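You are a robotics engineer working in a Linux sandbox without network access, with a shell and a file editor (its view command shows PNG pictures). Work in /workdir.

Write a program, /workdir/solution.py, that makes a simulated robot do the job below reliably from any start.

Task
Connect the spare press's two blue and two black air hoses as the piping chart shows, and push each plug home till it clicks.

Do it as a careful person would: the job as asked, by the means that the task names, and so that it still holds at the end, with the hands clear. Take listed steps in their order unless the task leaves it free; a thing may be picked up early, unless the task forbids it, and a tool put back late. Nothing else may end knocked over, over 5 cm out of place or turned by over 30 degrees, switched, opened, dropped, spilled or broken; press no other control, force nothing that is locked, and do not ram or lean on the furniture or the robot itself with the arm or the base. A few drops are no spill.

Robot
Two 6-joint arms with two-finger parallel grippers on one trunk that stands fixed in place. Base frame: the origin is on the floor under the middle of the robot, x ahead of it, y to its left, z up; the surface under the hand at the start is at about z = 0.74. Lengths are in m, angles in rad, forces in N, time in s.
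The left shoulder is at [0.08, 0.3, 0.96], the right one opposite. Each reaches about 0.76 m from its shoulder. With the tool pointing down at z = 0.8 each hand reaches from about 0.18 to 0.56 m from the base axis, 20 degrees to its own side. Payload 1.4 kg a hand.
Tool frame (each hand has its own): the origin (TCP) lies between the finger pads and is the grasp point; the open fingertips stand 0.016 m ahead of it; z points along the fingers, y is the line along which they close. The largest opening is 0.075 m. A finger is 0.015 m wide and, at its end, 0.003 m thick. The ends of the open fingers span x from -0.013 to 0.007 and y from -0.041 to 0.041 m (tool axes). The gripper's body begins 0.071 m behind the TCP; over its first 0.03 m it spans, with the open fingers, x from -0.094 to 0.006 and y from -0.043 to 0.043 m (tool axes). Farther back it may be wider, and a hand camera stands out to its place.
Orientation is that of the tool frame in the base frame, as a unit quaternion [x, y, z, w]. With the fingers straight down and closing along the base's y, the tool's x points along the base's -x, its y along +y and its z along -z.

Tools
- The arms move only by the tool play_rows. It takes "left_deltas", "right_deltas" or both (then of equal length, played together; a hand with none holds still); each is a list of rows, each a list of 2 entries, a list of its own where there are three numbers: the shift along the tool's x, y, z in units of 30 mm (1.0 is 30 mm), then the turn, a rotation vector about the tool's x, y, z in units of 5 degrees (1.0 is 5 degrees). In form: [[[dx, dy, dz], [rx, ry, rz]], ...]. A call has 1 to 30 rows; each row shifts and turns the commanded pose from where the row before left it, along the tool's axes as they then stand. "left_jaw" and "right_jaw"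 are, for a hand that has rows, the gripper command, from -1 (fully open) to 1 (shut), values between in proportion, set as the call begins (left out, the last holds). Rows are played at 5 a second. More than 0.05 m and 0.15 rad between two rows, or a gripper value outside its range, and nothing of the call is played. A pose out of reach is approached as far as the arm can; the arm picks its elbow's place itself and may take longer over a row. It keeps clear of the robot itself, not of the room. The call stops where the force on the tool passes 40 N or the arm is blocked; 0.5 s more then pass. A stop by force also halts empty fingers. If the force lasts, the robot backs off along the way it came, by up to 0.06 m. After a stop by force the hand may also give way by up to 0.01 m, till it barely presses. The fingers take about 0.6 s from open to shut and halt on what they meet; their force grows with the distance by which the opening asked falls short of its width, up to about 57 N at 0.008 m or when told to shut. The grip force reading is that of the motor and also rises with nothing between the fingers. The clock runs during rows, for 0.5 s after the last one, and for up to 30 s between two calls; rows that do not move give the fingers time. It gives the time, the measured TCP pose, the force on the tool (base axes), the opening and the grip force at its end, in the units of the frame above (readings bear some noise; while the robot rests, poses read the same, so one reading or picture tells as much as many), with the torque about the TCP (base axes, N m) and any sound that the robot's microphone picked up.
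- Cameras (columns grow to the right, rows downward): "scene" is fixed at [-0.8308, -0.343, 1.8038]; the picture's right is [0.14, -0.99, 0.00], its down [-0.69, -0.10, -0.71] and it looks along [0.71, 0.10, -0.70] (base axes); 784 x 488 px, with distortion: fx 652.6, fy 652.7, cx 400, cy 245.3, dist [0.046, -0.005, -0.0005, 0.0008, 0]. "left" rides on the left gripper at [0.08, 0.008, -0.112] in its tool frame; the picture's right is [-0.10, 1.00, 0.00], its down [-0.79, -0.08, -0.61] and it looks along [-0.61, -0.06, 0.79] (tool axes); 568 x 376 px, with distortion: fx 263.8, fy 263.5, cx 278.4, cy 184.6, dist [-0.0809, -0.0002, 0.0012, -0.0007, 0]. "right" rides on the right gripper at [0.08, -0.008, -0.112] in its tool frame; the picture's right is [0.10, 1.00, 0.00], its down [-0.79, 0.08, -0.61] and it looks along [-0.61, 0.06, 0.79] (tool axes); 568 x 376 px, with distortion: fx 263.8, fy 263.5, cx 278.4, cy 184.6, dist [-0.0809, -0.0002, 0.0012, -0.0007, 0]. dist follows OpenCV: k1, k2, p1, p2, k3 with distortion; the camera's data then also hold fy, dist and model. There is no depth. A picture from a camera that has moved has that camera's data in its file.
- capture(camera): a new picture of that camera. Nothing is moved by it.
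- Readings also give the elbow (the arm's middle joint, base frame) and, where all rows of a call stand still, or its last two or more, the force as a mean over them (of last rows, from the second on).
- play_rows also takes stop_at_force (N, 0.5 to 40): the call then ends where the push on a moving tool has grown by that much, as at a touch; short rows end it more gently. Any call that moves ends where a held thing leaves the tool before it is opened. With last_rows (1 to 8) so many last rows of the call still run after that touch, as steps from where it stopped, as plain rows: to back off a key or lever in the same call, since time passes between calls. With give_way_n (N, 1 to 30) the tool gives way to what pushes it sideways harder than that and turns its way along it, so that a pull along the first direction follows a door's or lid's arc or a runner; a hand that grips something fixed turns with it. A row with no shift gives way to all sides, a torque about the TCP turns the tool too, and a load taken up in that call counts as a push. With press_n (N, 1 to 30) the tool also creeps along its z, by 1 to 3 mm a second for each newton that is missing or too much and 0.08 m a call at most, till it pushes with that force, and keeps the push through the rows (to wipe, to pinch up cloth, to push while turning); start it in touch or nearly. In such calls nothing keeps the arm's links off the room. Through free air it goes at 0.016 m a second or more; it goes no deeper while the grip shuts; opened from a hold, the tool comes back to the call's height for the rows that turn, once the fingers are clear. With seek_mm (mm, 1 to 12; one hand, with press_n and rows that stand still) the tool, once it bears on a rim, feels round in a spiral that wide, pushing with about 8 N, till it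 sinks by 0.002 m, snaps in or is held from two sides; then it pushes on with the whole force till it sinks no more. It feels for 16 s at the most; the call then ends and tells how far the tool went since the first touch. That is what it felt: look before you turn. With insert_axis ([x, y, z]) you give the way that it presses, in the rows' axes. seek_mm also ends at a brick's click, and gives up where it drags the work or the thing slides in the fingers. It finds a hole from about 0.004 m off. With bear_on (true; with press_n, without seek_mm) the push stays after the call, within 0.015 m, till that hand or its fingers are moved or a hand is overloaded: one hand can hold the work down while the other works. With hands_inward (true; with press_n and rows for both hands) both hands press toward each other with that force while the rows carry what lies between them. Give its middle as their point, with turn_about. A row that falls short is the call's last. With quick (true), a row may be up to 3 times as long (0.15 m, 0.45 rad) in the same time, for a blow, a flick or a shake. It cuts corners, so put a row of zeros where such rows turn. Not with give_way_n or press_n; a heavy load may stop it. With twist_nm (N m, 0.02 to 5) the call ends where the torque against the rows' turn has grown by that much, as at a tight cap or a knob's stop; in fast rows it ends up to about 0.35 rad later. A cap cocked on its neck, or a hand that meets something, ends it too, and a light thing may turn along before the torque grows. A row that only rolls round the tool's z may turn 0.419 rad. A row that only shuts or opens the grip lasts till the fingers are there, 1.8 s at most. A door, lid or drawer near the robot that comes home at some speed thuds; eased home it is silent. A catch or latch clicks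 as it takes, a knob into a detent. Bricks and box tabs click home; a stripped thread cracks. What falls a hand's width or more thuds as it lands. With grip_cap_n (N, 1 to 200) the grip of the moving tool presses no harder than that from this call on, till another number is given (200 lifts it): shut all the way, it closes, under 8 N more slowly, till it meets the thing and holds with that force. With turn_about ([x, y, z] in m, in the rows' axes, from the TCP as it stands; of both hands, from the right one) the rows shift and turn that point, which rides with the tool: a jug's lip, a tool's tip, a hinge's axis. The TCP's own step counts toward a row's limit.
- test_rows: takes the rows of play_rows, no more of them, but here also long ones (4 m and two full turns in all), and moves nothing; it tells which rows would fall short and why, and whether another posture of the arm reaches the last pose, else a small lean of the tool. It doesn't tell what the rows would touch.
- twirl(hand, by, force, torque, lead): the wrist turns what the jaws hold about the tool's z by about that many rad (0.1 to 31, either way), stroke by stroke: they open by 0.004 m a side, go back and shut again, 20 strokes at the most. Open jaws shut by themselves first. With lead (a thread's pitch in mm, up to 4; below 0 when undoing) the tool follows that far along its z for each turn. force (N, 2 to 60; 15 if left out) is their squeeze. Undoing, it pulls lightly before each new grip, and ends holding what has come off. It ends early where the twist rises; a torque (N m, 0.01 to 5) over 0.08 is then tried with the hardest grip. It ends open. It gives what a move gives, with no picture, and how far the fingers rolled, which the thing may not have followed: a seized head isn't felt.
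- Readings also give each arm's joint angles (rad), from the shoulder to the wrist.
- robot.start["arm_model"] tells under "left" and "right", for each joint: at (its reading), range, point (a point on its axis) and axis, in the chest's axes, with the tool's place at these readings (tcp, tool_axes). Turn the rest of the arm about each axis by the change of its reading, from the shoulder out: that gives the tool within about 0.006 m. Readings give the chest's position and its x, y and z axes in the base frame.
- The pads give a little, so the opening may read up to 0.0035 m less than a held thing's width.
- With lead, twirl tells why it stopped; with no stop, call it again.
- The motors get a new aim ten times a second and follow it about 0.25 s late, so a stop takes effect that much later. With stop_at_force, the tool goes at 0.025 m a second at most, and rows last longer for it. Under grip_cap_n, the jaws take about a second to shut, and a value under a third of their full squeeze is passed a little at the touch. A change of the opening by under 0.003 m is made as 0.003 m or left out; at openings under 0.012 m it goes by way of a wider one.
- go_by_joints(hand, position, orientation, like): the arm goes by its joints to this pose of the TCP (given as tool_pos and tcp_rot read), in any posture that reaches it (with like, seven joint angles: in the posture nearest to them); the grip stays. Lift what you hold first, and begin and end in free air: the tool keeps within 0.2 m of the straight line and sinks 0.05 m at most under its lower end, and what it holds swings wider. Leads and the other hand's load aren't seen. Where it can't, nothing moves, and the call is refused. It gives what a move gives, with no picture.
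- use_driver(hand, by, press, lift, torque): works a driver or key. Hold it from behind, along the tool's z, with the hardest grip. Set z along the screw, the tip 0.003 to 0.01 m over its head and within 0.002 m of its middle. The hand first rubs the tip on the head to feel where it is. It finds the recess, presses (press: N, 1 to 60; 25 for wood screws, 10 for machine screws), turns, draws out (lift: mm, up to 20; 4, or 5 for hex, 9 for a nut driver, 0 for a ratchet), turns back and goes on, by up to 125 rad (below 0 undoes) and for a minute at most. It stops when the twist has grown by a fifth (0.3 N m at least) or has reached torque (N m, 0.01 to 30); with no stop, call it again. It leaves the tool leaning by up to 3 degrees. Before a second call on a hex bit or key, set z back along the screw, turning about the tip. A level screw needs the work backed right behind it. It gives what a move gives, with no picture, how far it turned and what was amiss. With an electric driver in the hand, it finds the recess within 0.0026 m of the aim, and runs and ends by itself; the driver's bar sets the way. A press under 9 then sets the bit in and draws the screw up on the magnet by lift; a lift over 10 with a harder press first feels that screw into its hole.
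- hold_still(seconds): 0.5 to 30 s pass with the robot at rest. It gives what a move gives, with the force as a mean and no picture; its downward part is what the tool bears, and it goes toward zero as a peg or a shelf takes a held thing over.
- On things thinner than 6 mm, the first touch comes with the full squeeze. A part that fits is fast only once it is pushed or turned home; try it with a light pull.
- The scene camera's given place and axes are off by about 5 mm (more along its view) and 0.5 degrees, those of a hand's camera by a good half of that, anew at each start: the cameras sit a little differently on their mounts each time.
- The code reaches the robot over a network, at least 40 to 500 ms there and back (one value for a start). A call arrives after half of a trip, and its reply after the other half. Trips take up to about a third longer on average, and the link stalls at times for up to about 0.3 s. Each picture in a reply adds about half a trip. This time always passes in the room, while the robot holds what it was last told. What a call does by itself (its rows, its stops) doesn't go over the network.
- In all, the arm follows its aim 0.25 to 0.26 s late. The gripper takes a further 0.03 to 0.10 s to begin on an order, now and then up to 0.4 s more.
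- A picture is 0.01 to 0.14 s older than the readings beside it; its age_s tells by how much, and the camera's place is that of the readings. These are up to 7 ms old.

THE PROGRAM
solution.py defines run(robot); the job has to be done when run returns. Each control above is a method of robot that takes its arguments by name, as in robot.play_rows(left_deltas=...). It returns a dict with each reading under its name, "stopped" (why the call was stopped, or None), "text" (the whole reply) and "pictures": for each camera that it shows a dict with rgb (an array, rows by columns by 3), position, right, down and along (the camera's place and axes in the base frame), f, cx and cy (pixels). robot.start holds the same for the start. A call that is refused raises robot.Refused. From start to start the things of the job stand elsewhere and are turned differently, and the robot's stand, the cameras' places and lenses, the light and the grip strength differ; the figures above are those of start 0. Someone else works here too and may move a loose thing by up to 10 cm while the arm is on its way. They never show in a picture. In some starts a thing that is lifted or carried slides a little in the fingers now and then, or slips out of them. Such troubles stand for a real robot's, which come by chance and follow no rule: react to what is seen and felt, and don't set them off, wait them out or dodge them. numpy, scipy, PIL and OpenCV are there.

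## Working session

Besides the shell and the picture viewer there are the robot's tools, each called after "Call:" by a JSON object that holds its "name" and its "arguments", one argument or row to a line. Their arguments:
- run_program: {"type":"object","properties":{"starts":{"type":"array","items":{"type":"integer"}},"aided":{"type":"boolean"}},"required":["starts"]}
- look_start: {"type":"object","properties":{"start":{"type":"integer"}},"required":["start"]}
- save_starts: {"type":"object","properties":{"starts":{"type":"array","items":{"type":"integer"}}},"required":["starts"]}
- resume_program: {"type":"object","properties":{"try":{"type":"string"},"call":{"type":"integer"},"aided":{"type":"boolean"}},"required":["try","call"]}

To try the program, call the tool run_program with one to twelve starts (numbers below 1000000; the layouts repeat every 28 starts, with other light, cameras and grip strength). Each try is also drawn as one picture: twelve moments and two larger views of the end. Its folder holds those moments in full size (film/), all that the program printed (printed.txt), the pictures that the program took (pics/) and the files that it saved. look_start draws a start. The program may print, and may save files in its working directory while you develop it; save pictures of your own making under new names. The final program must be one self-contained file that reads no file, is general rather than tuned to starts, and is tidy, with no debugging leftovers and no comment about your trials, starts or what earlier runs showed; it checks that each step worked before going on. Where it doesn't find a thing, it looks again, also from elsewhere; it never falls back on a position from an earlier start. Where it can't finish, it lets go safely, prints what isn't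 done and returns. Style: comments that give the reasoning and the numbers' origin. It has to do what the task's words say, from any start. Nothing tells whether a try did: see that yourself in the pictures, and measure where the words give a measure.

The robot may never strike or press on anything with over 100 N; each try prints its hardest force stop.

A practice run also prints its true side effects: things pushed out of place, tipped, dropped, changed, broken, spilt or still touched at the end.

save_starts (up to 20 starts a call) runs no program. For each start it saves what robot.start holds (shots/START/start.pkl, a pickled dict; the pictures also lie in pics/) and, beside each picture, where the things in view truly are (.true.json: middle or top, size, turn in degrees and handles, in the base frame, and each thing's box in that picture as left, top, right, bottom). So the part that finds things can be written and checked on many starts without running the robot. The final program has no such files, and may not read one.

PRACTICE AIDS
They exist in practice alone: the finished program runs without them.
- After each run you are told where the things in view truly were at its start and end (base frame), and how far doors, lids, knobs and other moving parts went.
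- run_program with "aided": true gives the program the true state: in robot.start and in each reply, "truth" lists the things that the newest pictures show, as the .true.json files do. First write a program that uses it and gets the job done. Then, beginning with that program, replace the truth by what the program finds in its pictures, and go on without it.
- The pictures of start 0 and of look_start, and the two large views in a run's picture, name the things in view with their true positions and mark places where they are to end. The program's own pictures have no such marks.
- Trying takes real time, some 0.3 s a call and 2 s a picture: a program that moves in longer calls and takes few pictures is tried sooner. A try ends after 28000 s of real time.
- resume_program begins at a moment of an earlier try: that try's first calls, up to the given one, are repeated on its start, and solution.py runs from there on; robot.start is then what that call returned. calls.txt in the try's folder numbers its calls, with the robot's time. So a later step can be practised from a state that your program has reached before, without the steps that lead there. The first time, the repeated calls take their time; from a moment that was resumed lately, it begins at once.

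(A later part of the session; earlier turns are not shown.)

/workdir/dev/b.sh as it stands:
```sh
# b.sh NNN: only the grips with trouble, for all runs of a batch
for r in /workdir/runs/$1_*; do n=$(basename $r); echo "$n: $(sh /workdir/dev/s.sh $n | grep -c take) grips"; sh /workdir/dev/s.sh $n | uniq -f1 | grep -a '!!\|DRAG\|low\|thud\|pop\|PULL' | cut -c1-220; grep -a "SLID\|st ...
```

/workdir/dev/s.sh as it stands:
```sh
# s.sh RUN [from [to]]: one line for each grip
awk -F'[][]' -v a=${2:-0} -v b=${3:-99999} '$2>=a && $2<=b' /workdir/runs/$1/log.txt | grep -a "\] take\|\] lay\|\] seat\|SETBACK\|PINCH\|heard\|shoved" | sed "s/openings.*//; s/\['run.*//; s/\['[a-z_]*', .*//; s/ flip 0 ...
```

Call:
{"name": "run_program", "arguments": {
  "starts": [57,63,56,74,59,11],
  "aided": true
}}

```text
start 57: the program ran to its end; ended at 2337 s after 1247 calls; force stops 0; side effects: none; picture: runs/059_start57/film.png
truly, at the start (base frame, m): blue air hose middle [0.4, 0.07, 0.744]; blue hose plug middle [0.344, -0.029, 0.747], turned -47.0 degrees; blue hose plug middle [0.314, -0.002, 0.747], turned -51.0 degrees; blue air hose middle [0.464, 0.17, 0.745]; blue hose plug middle [0.391, 0.084, 0.747], turned -53.0 degrees; blue hose plug middle [0.366, 0.116, 0.747], turned -61.0 degrees; black air hose middle [-0.085, 0.634, 0.746]; black hose plug middle [-0.022, 0.729, 0.747], turned 133.0 degrees; black hose plug middle [0.007, 0.7, 0.747], turned 125.0 degrees; black air hose middle [-0.041, 0.572, 0.744]; black hose plug middle [0.051, 0.639, 0.747], turned 112.0 degrees; black hose plug middle [0.068, 0.601, 0.747], turned 105.0 degrees; spare press middle [0.278, 0.456, 0.787], turned -37.0 degrees; piping chart middle [0.438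, 0.612, 0.873], turned -48.0 degrees
truly, at the end (base frame, m): blue air hose middle [0.108, 0.435, 0.773]; blue hose plug middle [0.218, 0.468, 0.786], turned 139.0 degrees; blue hose plug middle [0.12, 0.551, 0.785], turned 136.0 degrees; blue air hose middle [0.264, 0.318, 0.778]; blue hose plug middle [0.393, 0.32, 0.786], turned 132.0 degrees; blue hose plug middle [0.245, 0.446, 0.786], turned 142.0 degrees; black air hose middle [0.264, 0.294, 0.783]; black hose plug middle [0.364, 0.345, 0.786], turned 138.0 degrees; black hose plug middle [0.296, 0.402, 0.786], turned 141.0 degrees; black air hose middle [0.15, 0.413, 0.767]; black hose plug middle [0.151, 0.524, 0.785], turned -37.0 degrees; black hose plug middle [0.27, 0.424, 0.785], turned -44.0 degrees; spare press middle [0.302, 0.489, 0.787], turned -40.0 degrees; piping chart middle [0.439, 0.614, 0.873], turned -47.0 degrees
All eight plugs have clicked home.
cpu 126 moves 6 shift [-3.  1. 39.]

start 63: the program ran to its end; ended at 2360 s after 1192 calls; force stops 0; side effects: none; picture: runs/059_start63/film.png
truly, at the start (base frame, m): blue air hose middle [0.337, -0.285, 0.744]; blue hose plug middle [0.229, -0.32, 0.747], turned -87.0 degrees; blue hose plug middle [0.224, -0.279, 0.747], turned -93.0 degrees; blue air hose middle [0.415, -0.319, 0.748]; blue hose plug middle [0.311, -0.363, 0.747], turned -80.0 degrees; blue hose plug middle [0.304, -0.327, 0.747], turned -81.0 degrees; black air hose middle [0.268, 0.375, 0.746]; black hose plug middle [0.369, 0.427, 0.747], turned 104.0 degrees; black hose plug middle [0.38, 0.388, 0.747], turned 96.0 degrees; black air hose middle [0.295, 0.311, 0.744]; black hose plug middle [0.405, 0.339, 0.747], turned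 90.0 degrees; black hose plug middle [0.407, 0.297, 0.747], turned 83.0 degrees; spare press middle [0.49, 0.014, 0.787], turned -77.0 degrees
truly, at the end (base frame, m): blue air hose middle [0.359, -0.1, 0.772]; blue hose plug middle [0.418, 0.014, 0.786], turned -73.0 degrees; blue hose plug middle [0.461, -0.176, 0.786], turned -83.0 degrees; blue air hose middle [0.303, 0.089, 0.776]; blue hose plug middle [0.41, 0.049, 0.786], turned 102.0 degrees; blue hose plug middle [0.382, 0.174, 0.786], turned 104.0 degrees; black air hose middle [0.345, -0.127, 0.777]; black hose plug middle [0.453, -0.137, 0.786], turned 100.0 degrees; black hose plug middle [0.433, -0.051, 0.786], turned 104.0 degrees; black air hose middle [0.318, 0.034, 0.766]; black hose plug middle [0.391, 0.134, 0.785], turned -75.0 degrees; black hose plug middle [0.425, -0.017, 0.785], turned -83.0 degrees
the press is not where it was
All eight plugs have clicked home.
cpu 129 moves 11 shift [ 0. -1. -1.]

start 56: the program ran to its end; ended at 1286 s after 805 calls; force stops 0; side effects: none; picture: runs/059_start56/film.png
truly, at the start (base frame, m): blue air hose middle [-0.107, -0.56, 0.744]; blue hose plug middle [-0.157, -0.459, 0.747], turned -166.0 degrees; blue hose plug middle [-0.117, -0.447, 0.747], turned -175.0 degrees; blue air hose middle [0.079, -0.566, 0.744]; blue hose plug middle [-0.007, -0.492, 0.747], turned -143.0 degrees; blue hose plug middle [0.026, -0.466, 0.747], turned -152.0 degrees; black air hose middle [0.493, -0.056, 0.744]; black hose plug middle [0.587, -0.12, 0.747], turned 42.0 degrees; black hose plug middle [0.557, -0.15, 0.747], turned 34.0 degrees; black air hose middle [0.328, -0.044, 0.744]; black hose plug middle [0.431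, -0.091, 0.747], turned 52.0 degrees; black hose plug middle [0.407, -0.125, 0.747], turned 44.0 degrees; spare press middle [0.329, -0.386, 0.787], turned -123.0 degrees; piping chart middle [0.461, -0.59, 0.873], turned -131.0 degrees
truly, at the end (base frame, m): blue air hose middle [0.251, -0.218, 0.778]; blue hose plug middle [0.306, -0.319, 0.786], turned 60.0 degrees; blue hose plug middle [0.367, -0.206, 0.786], turned 63.0 degrees; blue air hose middle [0.171, -0.404, 0.778]; blue hose plug middle [0.196, -0.521, 0.786], turned 55.0 degrees; blue hose plug middle [0.289, -0.35, 0.786], turned 65.0 degrees; black air hose middle [0.144, -0.404, 0.784]; black hose plug middle [0.215, -0.487, 0.786], turned 60.0 degrees; black hose plug middle [0.257, -0.409, 0.786], turned 62.0 degrees; black air hose middle [0.229, -0.267, 0.772]; black hose plug middle [0.273, -0.378, 0.785], turned 55.0 degrees; black hose plug middle [0.347, -0.242, 0.785], turned 64.0 degrees; spare press middle [0.343, -0.397, 0.787], turned -118.0 degrees; piping chart middle [0.461, -0.59, 0.873], turned -131.0 degrees
All eight plugs have clicked home.
cpu 79 moves 4 shift [ 5.  2. 19.]

start 74: the program ran to its end; ended at 1420 s after 766 calls; force stops 0; side effects: air hose blue2 is still touched; picture: runs/059_start74/film.png
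truly, at the start (base frame, m): blue air hose middle [-0.04, -0.552, 0.747]; blue hose plug middle [-0.152, -0.525, 0.747], turned -118.0 degrees; blue hose plug middle [-0.132, -0.489, 0.747], turned -126.0 degrees; blue air hose middle [0.116, -0.523, 0.744]; blue hose plug middle [0.001, -0.525, 0.747], turned -86.0 degrees; blue hose plug middle [0.008, -0.486, 0.747], turned -89.0 degrees; black air hose middle [0.493, -0.056, 0.746]; black hose plug middle [0.588, -0.12, 0.747], turned 43.0 degrees; black hose plug middle [0.559, -0.148, 0.747], turned 35.0 degrees; black air hose middle [0.418, -0.065, 0.744]; black hose plug middle [0.495, -0.149, 0.747], turned 28.0 degrees; black hose plug middle [0.46, -0.17, 0.747], turned 22.0 degrees; spare press middle [0.279, -0.438, 0.789], turned -137.0 degrees; piping chart middle [0.486, -0.559, 0.873], turned -130.0 degrees
truly, at the end (base frame, m): blue air hose middle [0.254, -0.28, 0.774]; blue hose plug middle [0.285, -0.39, 0.786], turned 48.0 degrees; blue hose plug middle [0.369, -0.293, 0.786], turned 50.0 degrees; blue air hose middle [0.124, -0.458, 0.807]; blue hose plug middle [0.133, -0.564, 0.785], turned -77.0 degrees; blue hose plug middle [0.261, -0.417, 0.786], turned -129.0 degrees; black air hose middle [0.099, -0.466, 0.807]; black hose plug middle [0.159, -0.534, 0.786], turned 48.0 degrees; black hose plug middle [0.217, -0.468, 0.786], turned 53.0 degrees; black air hose middle [0.221, -0.322, 0.775]; black hose plug middle [0.24, -0.44, 0.786], turned 43.0 degrees; black hose plug middle [0.342, -0.324, 0.785], turned 52.0 degrees; spare press middle [0.304, -0.475, 0.787], turned -131.0 degrees; piping chart middle [0.486, -0.559, 0.873], turned -130.0 degrees
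All eight plugs have clicked home.
cpu 74 moves 3 shift [ 6.  5. 45.]

start 59: the program ran to its end; ended at 1567 s after 974 calls; force stops 0; side effects: none; picture: runs/059_start59/film.png
truly, at the start (base frame, m): blue air hose middle [-0.06, -0.519, 0.744]; blue hose plug middle [-0.172, -0.507, 0.747], turned -109.0 degrees; blue hose plug middle [-0.161, -0.467, 0.747], turned -117.0 degrees; blue air hose middle [0.088, -0.678, 0.744]; blue hose plug middle [0.022, -0.587, 0.747], turned -157.0 degrees; blue hose plug middle [0.059, -0.569, 0.747], turned -165.0 degrees; black air hose middle [0.493, -0.057, 0.744]; black hose plug middle [0.588, -0.12, 0.747], turned 43.0 degrees; black hose plug middle [0.557, -0.149, 0.747], turned 35.0 degrees; black air hose middle [0.415, -0.084, 0.744]; black hose plug middle [0.492, -0.168, 0.747], turned 30.0 degrees; black hose plug middle [0.457, -0.189, 0.747], turned 22.0 degrees; spare press middle [0.308, -0.402, 0.787], turned -130.0 degrees; piping chart middle [0.434, -0.576, 0.873], turned -134.0 degrees
truly, at the end (base frame, m): blue air hose middle [0.25, -0.236, 0.777]; blue hose plug middle [0.297, -0.34, 0.786], turned 53.0 degrees; blue hose plug middle [0.366, -0.233, 0.786], turned 58.0 degrees; blue air hose middle [0.155, -0.414, 0.777]; blue hose plug middle [0.172, -0.533, 0.786], turned 50.0 degrees; blue hose plug middle [0.277, -0.37, 0.786], turned 62.0 degrees; black air hose middle [0.128, -0.421, 0.773]; black hose plug middle [0.241, -0.427, 0.786], turned -122.0 degrees; black hose plug middle [0.193, -0.501, 0.786], turned -124.0 degrees; black air hose middle [0.224, -0.282, 0.77]; black hose plug middle [0.26, -0.396, 0.785], turned 50.0 degrees; black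 hose plug middle [0.344, -0.267, 0.785], turned 60.0 degrees; spare press middle [0.328, -0.422, 0.787], turned -123.0 degrees; piping chart middle [0.443, -0.581, 0.873], turned -131.0 degrees
All eight plugs have clicked home.
cpu 104 moves 6 shift [ 7.  4. 28.]

start 11: the program ran to its end; ended at 2026 s after 998 calls; force stops 0; side effects: none; picture: runs/059_start11/film.png
truly, at the start (base frame, m): blue air hose middle [0.36, 0.161, 0.744]; blue hose plug middle [0.293, 0.07, 0.747], turned -50.0 degrees; blue hose plug middle [0.264, 0.101, 0.747], turned -58.0 degrees; blue air hose middle [0.501, 0.175, 0.745]; blue hose plug middle [0.412, 0.107, 0.747], turned -66.0 degrees; blue hose plug middle [0.395, 0.139, 0.747], turned -69.0 degrees; black air hose middle [-0.058, 0.516, 0.744]; black hose plug middle [-0.004, 0.616, 0.747], turned 137.0 degrees; black hose plug middle [0.03, 0.589, 0.747], turned 129.0 degrees; black air hose middle [-0.025, 0.577, 0.748]; black hose plug middle [0.028, 0.676, 0.747], turned 138.0 degrees; black hose plug middle [0.061, 0.652, 0.747], turned 132.0 degrees; spare press middle [0.245, 0.467, 0.787], turned -54.0 degrees; piping chart middle [0.455, 0.575, 0.873], turned -42.0 degrees
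truly, at the end (base frame, m): blue air hose middle [0.078, 0.484, 0.777]; blue hose plug middle [0.192, 0.49, 0.786], turned 123.0 degrees; blue hose plug middle [0.117, 0.593, 0.785], turned 127.0 degrees; blue air hose middle [0.202, 0.333, 0.775]; blue hose plug middle [0.327, 0.303, 0.786], turned 119.0 degrees; blue hose plug middle [0.213, 0.461, 0.786], turned 130.0 degrees; black air hose middle [0.192, 0.314, 0.781]; black hose plug middle [0.304, 0.335, 0.786], turned 121.0 degrees; black hose plug middle [0.253, 0.407, 0.786], turned 127.0 degrees; black air hose middle [0.116, 0.445, 0.775]; black hose plug middle [0.232, 0.435, 0.785], turned 120.0 degrees; black hose plug middle [0.141, 0.56, 0.785], turned 129.0 degrees; spare press middle [0.279, 0.49, 0.787], turned -54.0 degrees; piping chart middle [0.461, 0.578, 0.873], turned -43.0 degrees
All eight plugs have clicked home.
cpu 113 moves 4 shift [ 0.  0. 40.]
```

```bash
cd /workdir; ls; ls runs | tail -20; sh dev/b.sh 059; wc -l src/*
```

```text
dev
pics
runs
shots
solution.py
src
src_050
src_058
start0
057_start19
057_start23
057_start26
057_start27
058_start56
058_start57
058_start58
058_start59
058_start61
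058_start62
058_start63
058_start65
058_start69
058_start74
059_start11
059_start56
059_start57
059_start59
059_start63
059_start74
059_start11: 14 grips
[456] take blue (303,-110,-35) left p0 c0.01 | seat 2 | !! does not go into port 2  | lay (319,-79,-45) low
[774] take blue (-321,-48,5) left p12 c0.88 | seat LEFT A | !! sits badly in the fingers  | lay (-320,-120,0) low
059_start56: 12 grips
059_start57: 19 grips
[396] take blue (310,-49,143) left flip 1 p12 c0.20 | PINCH 0.17 | !! the hose is not where it was 
[467] take blue (452,-161,-53) left p18 c0.47 | !! the fingers hold no plug, or more than one 
[898] take blue (-427,-3,3) left p12 c0.37 | seat LEFT A | !! sits badly in the fingers  | lay (-360,-40,0) low
[990] take blue (-352,-53,10) left p12 c0.35 | seat LEFT A | !! sits badly in the fingers  | lay (-360,-39,0) low
[1078] take blue (-371,-52,8) left p12 c0.18 | seat LEFT A | !! sits badly in the fingers  | lay (-360,-39,0) low
059_start59: 16 grips
[728] take blue (-370,-187,-3) right p12 c0.00 | PINCH 0.17 | !! the fingers hold no hose, or more than one 
[770] take blue (-374,-224,58) right p12 c0.39 | PINCH 0.17 | !! the hose is not where it was 
059_start63: 20 grips
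[989] take blue (-322,-21,-49) left p12 c0.19 | seat LEFT A | !! the press is not where it was  | !! does not go into port LEFT A  | lay (-320,0,-60) low
059_start74: 12 grips
[31] take blue (266,-124,-144) right p18 c0.87 | lay (280,39,-90) PULL 0.19
   163 src/10_kin.py
   172 src/20_cam.py
   140 src/30_press.py
   190 src/35_plug.py
   190 src/40_arm.py
   324 src/50_bench.py
   219 src/60_plan.py
   369 src/65_hands.py
   437 src/70_job.py
  2204 total
```

```bash
cd /workdir; cat src/70_job.py
```

```text
# ---------------------------------------------------------------- the job

MOST_SETBACKS, MOST_MOVES, MOST_PULLS, MOST_SHOVES, MOST_CLEARINGS = 24, 24, 4, 10, 4  # a job without trouble takes 3 to 6 moves
MOST_SHIFT = 0.04  # the press may be moved by 5 cm, and seating the plugs may add a little


def viewpoint(hand, place, height=0.96, turn=0.0, pitch=0.0):
    """A tool frame from which the camera has the place on the table above the fingers in its picture."""
    x, y = place[:2] - arm_base(hand)[:2]
    return from_polar(hand, np.array([np.clip(np.arctan2(y, x), -2.3, 2.3), np.clip(np.hypot(x, y) - 0.02, 0.24, 0.43),
                                      height, turn, pitch, 0.0]))


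class Job:
    def __init__(self, robot):
        self.bench = Bench(robot)
        self.moves = dict.fromkeys(PORT_U, 0)  # how often a plug has been laid ready for each port
        self.clearings = dict.fromkeys(PORT_U, 0)  # how often another hose has been moved out of its way
        self.calibrated, self.pulls, self.shoves = False, 0, 0
        self.stale = None  # the points of the table that want a new look; None for all

    def calibrate_cameras(self):
        for arm in self.bench.arms.values():
            arm.mount, _ = fit_mount(arm.look(), arm.given_mount)

    def find_press(self):
        bench = self.bench
        for bearing in (None, -30, 40, 0, 75, -55):
            for hand, arm in bench.arms.items():
                if bearing is not None:
                    bench.use(hand)
                    bench.travel(arm, from_polar(hand, np.array([bearing * DEG * SIDE[hand], 0.25, 0.99, 0, 0, 0])), 0.02)
                if bench.look(arm, search=True).view is not None:
                    return
        raise Setback('the press is nowhere to be seen')

    def calibrate_arms(self):
        bench = self.bench
        for hand in sorted(SIDE, key=lambda hand: np.linalg.norm(bench.place[:2] - arm_base(hand)[:2])):
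            if np.linalg.norm(bench.place[:2] - arm_base(hand)[:2]) < 0.62:
                arm = bench.use(hand)
                for u, height, turn, pitch in ((-0.1, 0.95, 0, 0), (0, 0.92, 30, 10), (0.1, 0.95, 0, 0), (0, 0.92, -30, 0)):
                    bench.travel(arm, viewpoint(hand, apply(bench.press, (u, -0.03, 0)), height, turn * DEG, pitch * DEG), 0.02)
                    bench.look(arm, search=True)
        bench.chart = bench.press

    def zone(self, us, vs):
        """Points that cover that part of the table, in the press's frame."""
        u, v = np.meshgrid(np.arange(min(us), max(us) + MM, 0.025), np.arange(min(vs), max(vs) + MM, 0.025))
        X = apply(self.bench.press, np.c_[u.ravel(), v.ravel(), np.full(u.size, LYING_Z - TABLE)])
        return X[self.bench.room(X) > 0]

    def scan(self, X):
        """Looks at the points from above, each time from where most of the rest shows."""
        bench, views = self.bench, []
        if not len(X):
            return
        for hand, arm in bench.arms.items():
            poses = from_polar(hand, np.array([(SIDE[hand] * bearing * DEG, distance, 0.96, turn * DEG, 0, 0) for bearing in range(-60, 136, 15)
                                               for distance in (0.23, 0.3, 0.37, 0.44) for turn in (-60, 0, 60)]))
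            for pose in poses[(bench.clearance(hand, poses, 0.02) > 0.04) & (poses[:, 1, 3] * SIDE[hand] > -0.05)]:
                camera = pose @ arm.mount
                # A plug has to show as a whole.
                shown = np.linalg.norm(X - camera[:3, 3], axis=1) < 0.45
                for d in patch((-20, 20), (-20, 20)):
                    shown &= bench.in_sight(arm.shot, X + d, camera)
                views.append((arm, pose, shown))
        rest = np.ones(len(X), bool)
        while True:
            arm, pose, shown = max(views, key=lambda view: (view[2] & rest).mean() / (1 + np.linalg.norm(view[0].pose[:3, 3] - view[1][:3, 3])))
            if (shown & rest).mean() <= 0.015:
                return
            bench.travel(bench.use(arm.hand), pose, 0.02)
            bench.look(arm)
            rest &= ~shown

    def pinches(self, paths, port, anchor, otherwise):
        """Ways to take the hoses themselves, with their costs. otherwise is that of the best way to take a plug."""
        bench, colour = self.bench, COLOUR_OF[port]
        if not anchor:  # a loose hose is best held at its waist, and must not be mistaken for a seated one
            seated = [apply(bench.press, mouth(other) - [0, LEG / 2, 0]) for other in bench.plugged if COLOUR_OF[other] == colour]
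            stretches = [(stretch, 40 * (WAIST - stretch.back) + (not stretch.side) * DRAGGING / 2)
                         for path in paths for stretch in bench.stretches(colour, path, WAIST - 0.01)
                         if all(np.linalg.norm(stretch.place - place) > 0.14 for place in seated)]
        elif otherwise > 2 * REGRIP:
            if not paths:  # the loose end is out of sight, so the hose is followed from its port
                start = bench.press @ port_frame(anchor, HOME)
                start[2, 3] = LYING_Z
                paths = [bench.trace(Stretch(colour, start))[0][::-1]]
            stretches = [(stretch, REGRIP + 20 * (HOSE_LENGTH - stretch.slack)) for stretch in bench.stretches(colour, paths[0], 0.26)]
        else:
            stretches = []
        return [(cost + more, grip) for stretch, more in stretches for grip, cost in grips_for(bench, stretch)]

    def choose(self, plugs, port, anchor=None, limits=()):
        """The best way to bring one of the plugs nearer to the port: a grip, and where to lay it, or None to seat it.

        anchor holds its hose's other end. With limits, the hose is only laid ready, outside those work zones.
        """
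        bench, options, grips = self.bench, [(np.inf, None, None)], []
        ways, side = {} if limits else seaters(bench, port), np.sign(PORT_U[port])
        paths, fuss = [], 0 if anchor else np.clip(15 - 1.5 * self.moves[port], 0, 12)
        for plug in plugs:
            path, bend = bench.trace(plug)
            paths.append(path)
            # Once this plug is seated, the other has to lie beyond the port, where the hand has room. It does if the
            # hose bends that way, uncrossed, and is drawn in from there. Each move in vain makes that count less.
            inward = bend == side or side * apply(inverse(plug.pose), path[-1])[1] > -0.008
            u, v, _ = apply(inverse(bench.press), path[-1]) - mouth(port) + [0, LEG, 0]
            inside = rescale(side * u * min(LEG / np.hypot(u, v), 1), 0.11, 0.05)
            unseen = not any(np.linalg.norm(other.place - path[-1]) < 0.04 for other in bench.loose if other.colour == plug.colour)
            # A plug that is turned far while its hose stays lying throws a loop in it.
            coiled = rescale(np.arccos(unit(plug.pose[:3, 0]) @ bench.press[:3, 1]), 70 * DEG, 115 * DEG)
            for grip, cost in grips_for(bench, plug):
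                grips.append((cost + (0 if anchor else DRAGGING), grip))
                if (grip.hand, grip.pitch) in ways and not grip.flip and not grip.roll:
                    options.append((cost + ways[grip.hand, grip.pitch] - min(ways.values())
                                    + fuss * max(inward, inside, unseen, coiled), grip, None))
        if min(cost for cost, _, _ in options) > REGRIP:
            grips += self.pinches(paths, port, anchor, min((cost for cost, _ in grips), default=np.inf))
            best = {(grip.hand, grip.flip, bool(grip.plug.back)): (cost, grip) for cost, grip in sorted(grips, key=lambda item: -item[0])}
            spots = Spots(bench, anchor, limits)
            for cost, grip in best.values():
                spot, more = spots.best(grip, port)
                options.append((cost + more, grip, spot))
        return min(options, key=lambda option: option[0])[1:]

    def bring(self, grip, spot, port, anchor=None):
        """Does what was chosen."""
        bench = self.bench
        if grip is None:
            raise Setback('no plug can be taken')
        handling, before = Handling(bench, grip), apply(grip.plug.pose, (0.5 * grip.plug.back, 0, 0))
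        try:
            if grip.plug.back:
                handling.pinch()
                bench.forget_hose(grip.plug.colour, grip.plug.path)
            else:
                handling.take(spot is None)
            if spot is None:
                handling.seat(port)
            else:
                self.moves[port] += 1
                if anchor and grip.plug.back:
                    handling.drag(spot)
                else:
                    handling.lay(spot, anchor is None)
        except Setback:
            bench.failed.append(grip)
            handling.give_up(anchor)
            raise
        X = self.zone((-0.56, 0.56), (-0.4, 0.16))
        after = apply(bench.press, mouth(port)) if spot is None else spot[:3, 3]
        self.stale = X[(np.linalg.norm(X - before, axis=1) < 0.17) | (np.linalg.norm(X - after, axis=1) < 0.28)]

    def free_hose(self):
        """Pulls at a hose that runs under the press. Returns False if there is none."""
        bench, options = self.bench, []
        for plug in bench.loose:
            u, v, _ = apply(inverse(bench.press), bench.trace(plug)[0]).T
            under = (np.abs(u) < PLATE_U) & (np.abs(v) < PLATE_V)
            if not under.any():
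                continue
            side, i = np.sign(u[0]), under.argmax()
            # It is pulled along the press's length, since across that the press would ride along on the hose.
            # Once most of it is out, only the corner is left on it.
            if side * u[0] < PLATE_U + PULL:
                pulls = [(0, (side * (PLATE_U + 0.07), v[under].max() - 0.025), PULL)]
            else:
                pulls = [(slant, (u[i], v[i]) + (0.008 * i - 0.02) * np.array([side * np.cos(slant), -np.sin(slant)]), 0.1)
                         for slant in np.array([35, 50, 65]) * DEG]
            for slant, place, length in pulls:
                start = bench.press @ frame(spin(2, np.arccos(side) - side * slant), (*place, LYING_Z - TABLE))
                for grip, cost in grips_for(bench, plug):
                    poses = shifted(grip.frame(start), np.outer((0, length), start[:3, 0]) + 0.025 * UP)
                    ends = tightness(bench.clearance(grip.hand, poses, 0.014)) + strain(bench.arms[grip.hand].angles(poses), 0.3)
                    # The outer leg comes first: drawn across it, the inner one would jam.
                    options.append((cost + ends.max() - 60 * (side * u[i] + v[i]) - slant, grip, start, length))
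        cost, grip, start, length = min(options, key=lambda option: option[0], default=(np.inf, None, None, None))
        if cost == np.inf:
            return False
        self.pulls += 1
        handling = Handling(bench, grip)
        try:
            handling.take()
            handling.draw_out(start, length)
        except Setback:
            bench.failed.append(grip)
            handling.give_up(None)
            raise
        bench.doubt_press(0.005)
        X = self.zone((-0.56, 0.56), (-0.4, 0.16))
        self.scan(X[np.linalg.norm(X - start[:3, 3], axis=1) < 0.27])
        return True

    def least_room(self):
        """The hand's clearance at the tightest of the empty ports."""
        bench = self.bench
        return min(max(seat_room(bench, hand, port, SEAT_PITCHES[1]) for hand in SIDE) for port in PORT_U if port not in bench.plugged)

    def room_wanted(self):
        """How far each end of the press should go back for the hand to fit between the ports and the platform."""
        bench, start = self.bench, self.bench.place
        best = -np.inf, None
        for left, right in sorted(np.ndindex(9, 9), key=lambda steps: sum(steps) + max(steps)):
            left, right = 0.006 * left, 0.006 * right
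            moved = bench.chart @ frame(spin(2, (right - left) / 0.36), (0, (left + right) / 2, 0))
            if left + right > 2 * MOST_SHIFT:
                continue
            bench.place = np.r_[moved[:2, 3], heading_of(moved[:3, 0])]
            room = self.least_room()
            best = max(best, (room, (left, right)))
            if room > 0.011:
                break
        bench.place = start
        return best[1]

    def shove(self, target, sense, distance, port=None):
        """Slides the press back (sense 1) or forward, with the side of the shut fingers against that point of it."""
        bench, way, options = self.bench, sense * self.bench.press[:3, 1], []
        for hand in SIDE:
            for facing in (1, -1):
                point = np.array([-3, 4.5 * facing * sense, 6]) * MM
                for pitch in (0.0, 12 * DEG, -8 * DEG):
                    R = attitude(heading_of(facing * bench.press[:3, 0]), pitch)
                    line = frame(R, apply(bench.press, target) - R @ point)
                    q = bench.arms[hand].angles(shifted(line, distance * way))
                    room = bench.clearance(hand, shifted(line, np.outer([-0.012], way)), SHUT, port)[0]
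                    if room > (0.002 if sense > 0 else -0.02) and joint_room(q) > 0:  # the chart's boxes are generous
                        aim = q + jacobian(hand, q, point).T @ way * 24 / STIFFNESS
                        options.append((min(room, 0.012) * 40 + min(joint_room(aim), 0.4) - abs(pitch), hand, line, point))
        if not options:
            raise Setback('the press cannot be reached')
        _, hand, line, point = max(options, key=lambda option: option[0])
        arm, near = bench.use(hand), -0.009 * way
        bench.travel(arm, shifted(line, near + 0.06 * UP), SHUT)
        before = bench.press
        bench.look(arm)
        line = bench.press @ inverse(before) @ line
        arm.follow([shifted(line, near + z * UP) for z in (0.03, 0.012)], 0.012)
        arm.settle(shifted(line, near), 1.5 * MM)
        arm.follow([line], 0.012, free=False)
        for force in (4, 9):
            arm.push(line, point, force * way)
        start = last = way @ apply(arm.pose, point)
        for _ in range(30):  # the force eases off as the press moves, or it would run on
            arm.push(line, point, force * way)
            now = way @ apply(arm.pose, point)
            moved = now - start - 0.25 * MM * (force - 9)  # so much the arm gives, unread
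            if moved > distance - 5 * MM or force > 26:
                break
            force, last = force + 1.2 - 0.16 * (now - last) / MM - 0.6 * (moved > 3 * MM), now
        arm.relax()
        arm.follow([shifted(arm.pose, -0.012 * way), shifted(arm.pose, -0.012 * way + 0.05 * UP)], 0.012, free=False)
        bench.press_slid(target[0], sense * max(moved, 0))
        self.look_at_press(arm, target[0] / 2)
        if self.stale is not None:
            self.stale = np.vstack([self.stale, self.zone((-0.3, 0.3), (-0.1, 0.16))])

    def look_at_press(self, arm, u=0.0):
        bench = self.bench
        for turn in (0, 30, -30):
            bench.travel(arm, viewpoint(arm.hand, apply(bench.press, (u, -0.03, 0)), 0.95, turn * DEG), 0.02)
            if bench.look(arm, search=True).view is not None:
                return
        raise Setback('the press is out of sight')

    def make_room(self):
        """Slides the press back from the platform, end by end, if the hand would not fit in between."""
        bench = self.bench
        while self.shoves < MOST_SHOVES and self.least_room() < (0.005 if bench.plugged else 0.009):
            now = inverse(bench.chart) @ bench.press
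            short = self.room_wanted() - apply(now, [(-0.18, 0, 0), (0.18, 0, 0)])[:, 1]
            spare = MOST_SHIFT - np.linalg.norm(now[:2, 3])
            free = [port for port in (('LEFT A', 'LEFT B'), ('RIGHT A', 'RIGHT B'))[short.argmax()] if port not in bench.plugged]
            if short.max() < 0.003 or spare < 0.004 or not free:
                return
            self.shoves += 1
            self.shove(mouth(free[0]), 1, min(short.max() + 0.004, 0.03, spare / 0.5), free[0])

    def draw_back(self):
        """If the press has slid too far back, pushes it forward at the cylinder that is farther from the platform."""
        bench = self.bench
        excess = (inverse(bench.chart) @ bench.press)[1, 3] - MOST_SHIFT
        if excess > 0.005:
            ends = [np.array([u, 0.053, 0.05]) for u in (-0.18, 0.18)]
            far = max(ends, key=lambda end: next(gaps_to([PLATFORM], apply(bench.press, end)))[0])
            self.shove(far, -1, min(excess / 0.5 + 0.005, 0.03))

    def clear_away(self, plugs, port, limit):
        """Moves one of these plugs' hoses out of the port's work zone. Returns False if that can't be done."""
        outer = [hose[1] for hose in HOSES if self.bench.plugged.isdisjoint(hose)]
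        begun = sum(len(self.bench.plugged.intersection(hose)) == 1 for hose in HOSES)
        plugs = [plug for plug in plugs if any(COLOUR_OF[other] == plug.colour for other in outer)]
        if not plugs or begun > 1 or self.clearings[port] == MOST_CLEARINGS:
            return False
        colour = plugs[0].colour
        # It is laid ready for its own port if it can be, but not where other hoses are to be seated before it.
        own = [other for other in outer if COLOUR_OF[other] == colour][-1]
        limits = [limit + np.sign(limit) * 0.03, *(np.sign(PORT_U[other]) * STAGE for other in outer[:outer.index(own)] if other != port)]
        grip, spot = self.choose([plug for plug in plugs if plug.colour == colour], own, None, limits)
        if grip is not None:
            self.clearings[port] += 1
            self.bring(grip, spot, own)
        return grip is not None

    def begin_hose(self, port, paths):
        """Does the next thing toward seating the first plug of a hose. paths holds each loose plug's hose."""
        bench, colour = self.bench, COLOUR_OF[port]
        own = [plug for plug in paths if plug.colour == colour]
        if own and bench.unplugged(colour) > 2:
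            nearest = min(own, key=lambda plug: np.linalg.norm(paths[plug] - apply(bench.press, mouth(port)), axis=1).mean())
            own = [plug for plug in own if plug is nearest or np.linalg.norm(plug.place - paths[nearest][-1]) < 0.04]
        grip, spot = self.choose(own, port)
        # Its other plug will land up to 0.19 m beyond the port, and is hard to take well if it lies on a hose there.
        ready = grip is not None and spot is None
        limit = np.sign(PORT_U[port]) * ((abs(PORT_U[port]) + 0.19 if ready else STAGE) - 0.03 * self.clearings[port])
        others = [plug for plug, path in paths.items() if plug not in own and work_zone(bench, path, limit).mean() > 0.15]
        if others and others[0].colour == colour and not ready:
            others += own  # either of two alike hoses may go
        if not self.clear_away(others, port, limit):
            self.bring(grip, spot, port)

    def end_hose(self, port, anchor, paths):
        """Does the next thing toward seating the second plug of the hose that anchor holds."""
        bench, colour = self.bench, COLOUR_OF[port]
        plugs, bend = [plug for plug in paths if plug.colour == colour], apply(bench.press, mouth(anchor) - [0, LEG, 0])

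        def doubt(plug):
            """Its hose has to bend in front of the anchor, and should not lead to another loose plug."""
            paired = any(np.linalg.norm(other.place - paths[plug][-1]) < 0.03 for other in plugs if other is not plug)
            return np.linalg.norm(plug.bend - bend) + 0.1 * paired

        mates = [plug for plug in sorted(plugs, key=doubt)[:1] if doubt(plug) < 0.24 or bench.unplugged(colour) == 1]
        if mates and mates[0].crowding > 0.5 and any(grip.plug.colour == colour for grip in bench.failed[-1:]):
            others = [plug for plug, path in paths.items()
                      if plug is not mates[0] and np.linalg.norm(path - mates[0].place, axis=1).min() < 0.03]
            if self.clear_away(others, port, np.sign(PORT_U[anchor]) * STAGE):
                return
        self.bring(*self.choose(mates, port, anchor), port, anchor)

    def step(self):
        """Does the next thing that is wanted, from a fresh look."""
        bench = self.bench
        # A hose that is begun comes first. Its outer port does, so that the other plug trails on the open table.
        colour, *ports = min((hose for hose in HOSES if not bench.plugged.issuperset(hose[1:])), key=bench.plugged.isdisjoint)
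        port, other = sorted(ports, key=lambda port: port in bench.plugged)
        self.make_room()
        self.survey(colour)
        paths = {plug: bench.trace(plug)[0] for plug in bench.loose}
        if other in bench.plugged:
            self.end_hose(port, other, paths)
        else:
            self.begin_hose(port, paths)

    def inspect(self):
        """Looks the ports over, and takes up again any that twice shows empty and never plugged."""
        bench, empty = self.bench, dict.fromkeys(self.bench.plugged, 0)
        for arm in bench.arms.values():
            arm.pops = 0
        for u, turn in ((-0.09, 0), (0.09, 0), (-0.14, 30), (0.14, -30), (0, 0)):
            if not empty:
                return
            place = apply(bench.press, (u, -0.06, 0))
            arm = bench.use(min(SIDE, key=lambda hand: np.linalg.norm(place - arm_base(hand))))
            bench.travel(arm, viewpoint(arm.hand, place, 0.95, turn * DEG), 0.02)
            shot = bench.look(arm)
            for port in list(empty):
                verdict = shows_plug(shot, port, COLOUR_OF[port])
                empty[port] += verdict is not None
                if verdict:
                    del empty[port]
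        bench.plugged -= {port for port, count in empty.items() if count > 1}

    def survey(self, colour):
        """Looks again where things may have moved, and after a setback all over, farther out too if a plug is missing."""
        bench = self.bench
        if self.stale is not None:
            self.scan(self.stale)
            return
        self.scan(self.zone((-0.52, 0.52), (-0.36, 0.12)))
        if sum(plug.colour == colour for plug in bench.loose) < bench.unplugged(colour):
            X = self.zone((-0.66, 0.66), (-0.52, 0.24))
            u, v, _ = apply(inverse(bench.press), X).T
            table = np.maximum(bench.ground['table'], 1 - bench.ground['seen'])
            self.scan(X[((np.abs(u) > 0.52) | (np.abs(v + 0.12) > 0.24)) & (blur(table, 8)[cells_of(X)] > 0.5)])

    def prepare(self):
        if not self.calibrated:
            self.calibrate_cameras()
            self.find_press()
            self.calibrate_arms()
            self.calibrated = True
        self.scan(self.zone((-0.52, 0.52), (-0.36, 0.12)))
        while self.pulls < MOST_PULLS and self.free_hose():
            pass
        self.stale = np.zeros((0, 3))

    def work(self):
        """Goes on from a fresh look after each setback, till the job is done or there is no hope of it."""
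        bench, prepared, setbacks = self.bench, False, 0
        while setbacks < MOST_SETBACKS and sum(self.moves.values()) < MOST_MOVES:
            try:
                if not prepared:
                    self.prepare()
                    prepared = True
                if any(arm.pops for arm in bench.arms.values()):
                    self.inspect()
                    raise Setback('a plug was heard to pop out')
                if len(bench.plugged) < len(PORT_U):
                    self.step()
                    continue
                self.draw_back()
                self.inspect()
                if len(bench.plugged) == len(PORT_U):
                    return
                raise Setback('a plug has come out')
            except Setback as why:
                print(f'Setback: {why}')
                setbacks, self.stale = setbacks + 1, None

    def finish(self):
        for arm in self.bench.arms.values():
            try:
                self.bench.park(arm)
            except Setback as why:
                print(f'The {arm.hand} arm could not be parked: {why}')
        missing = [f'{colour} plug in port {port}' for port, colour in COLOUR_OF.items() if port not in self.bench.plugged]
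        print('Not done: ' + ', '.join(missing) if missing else 'All eight plugs have clicked home.')


def run(robot):
    job = Job(robot)
    job.work()
    job.finish()
```

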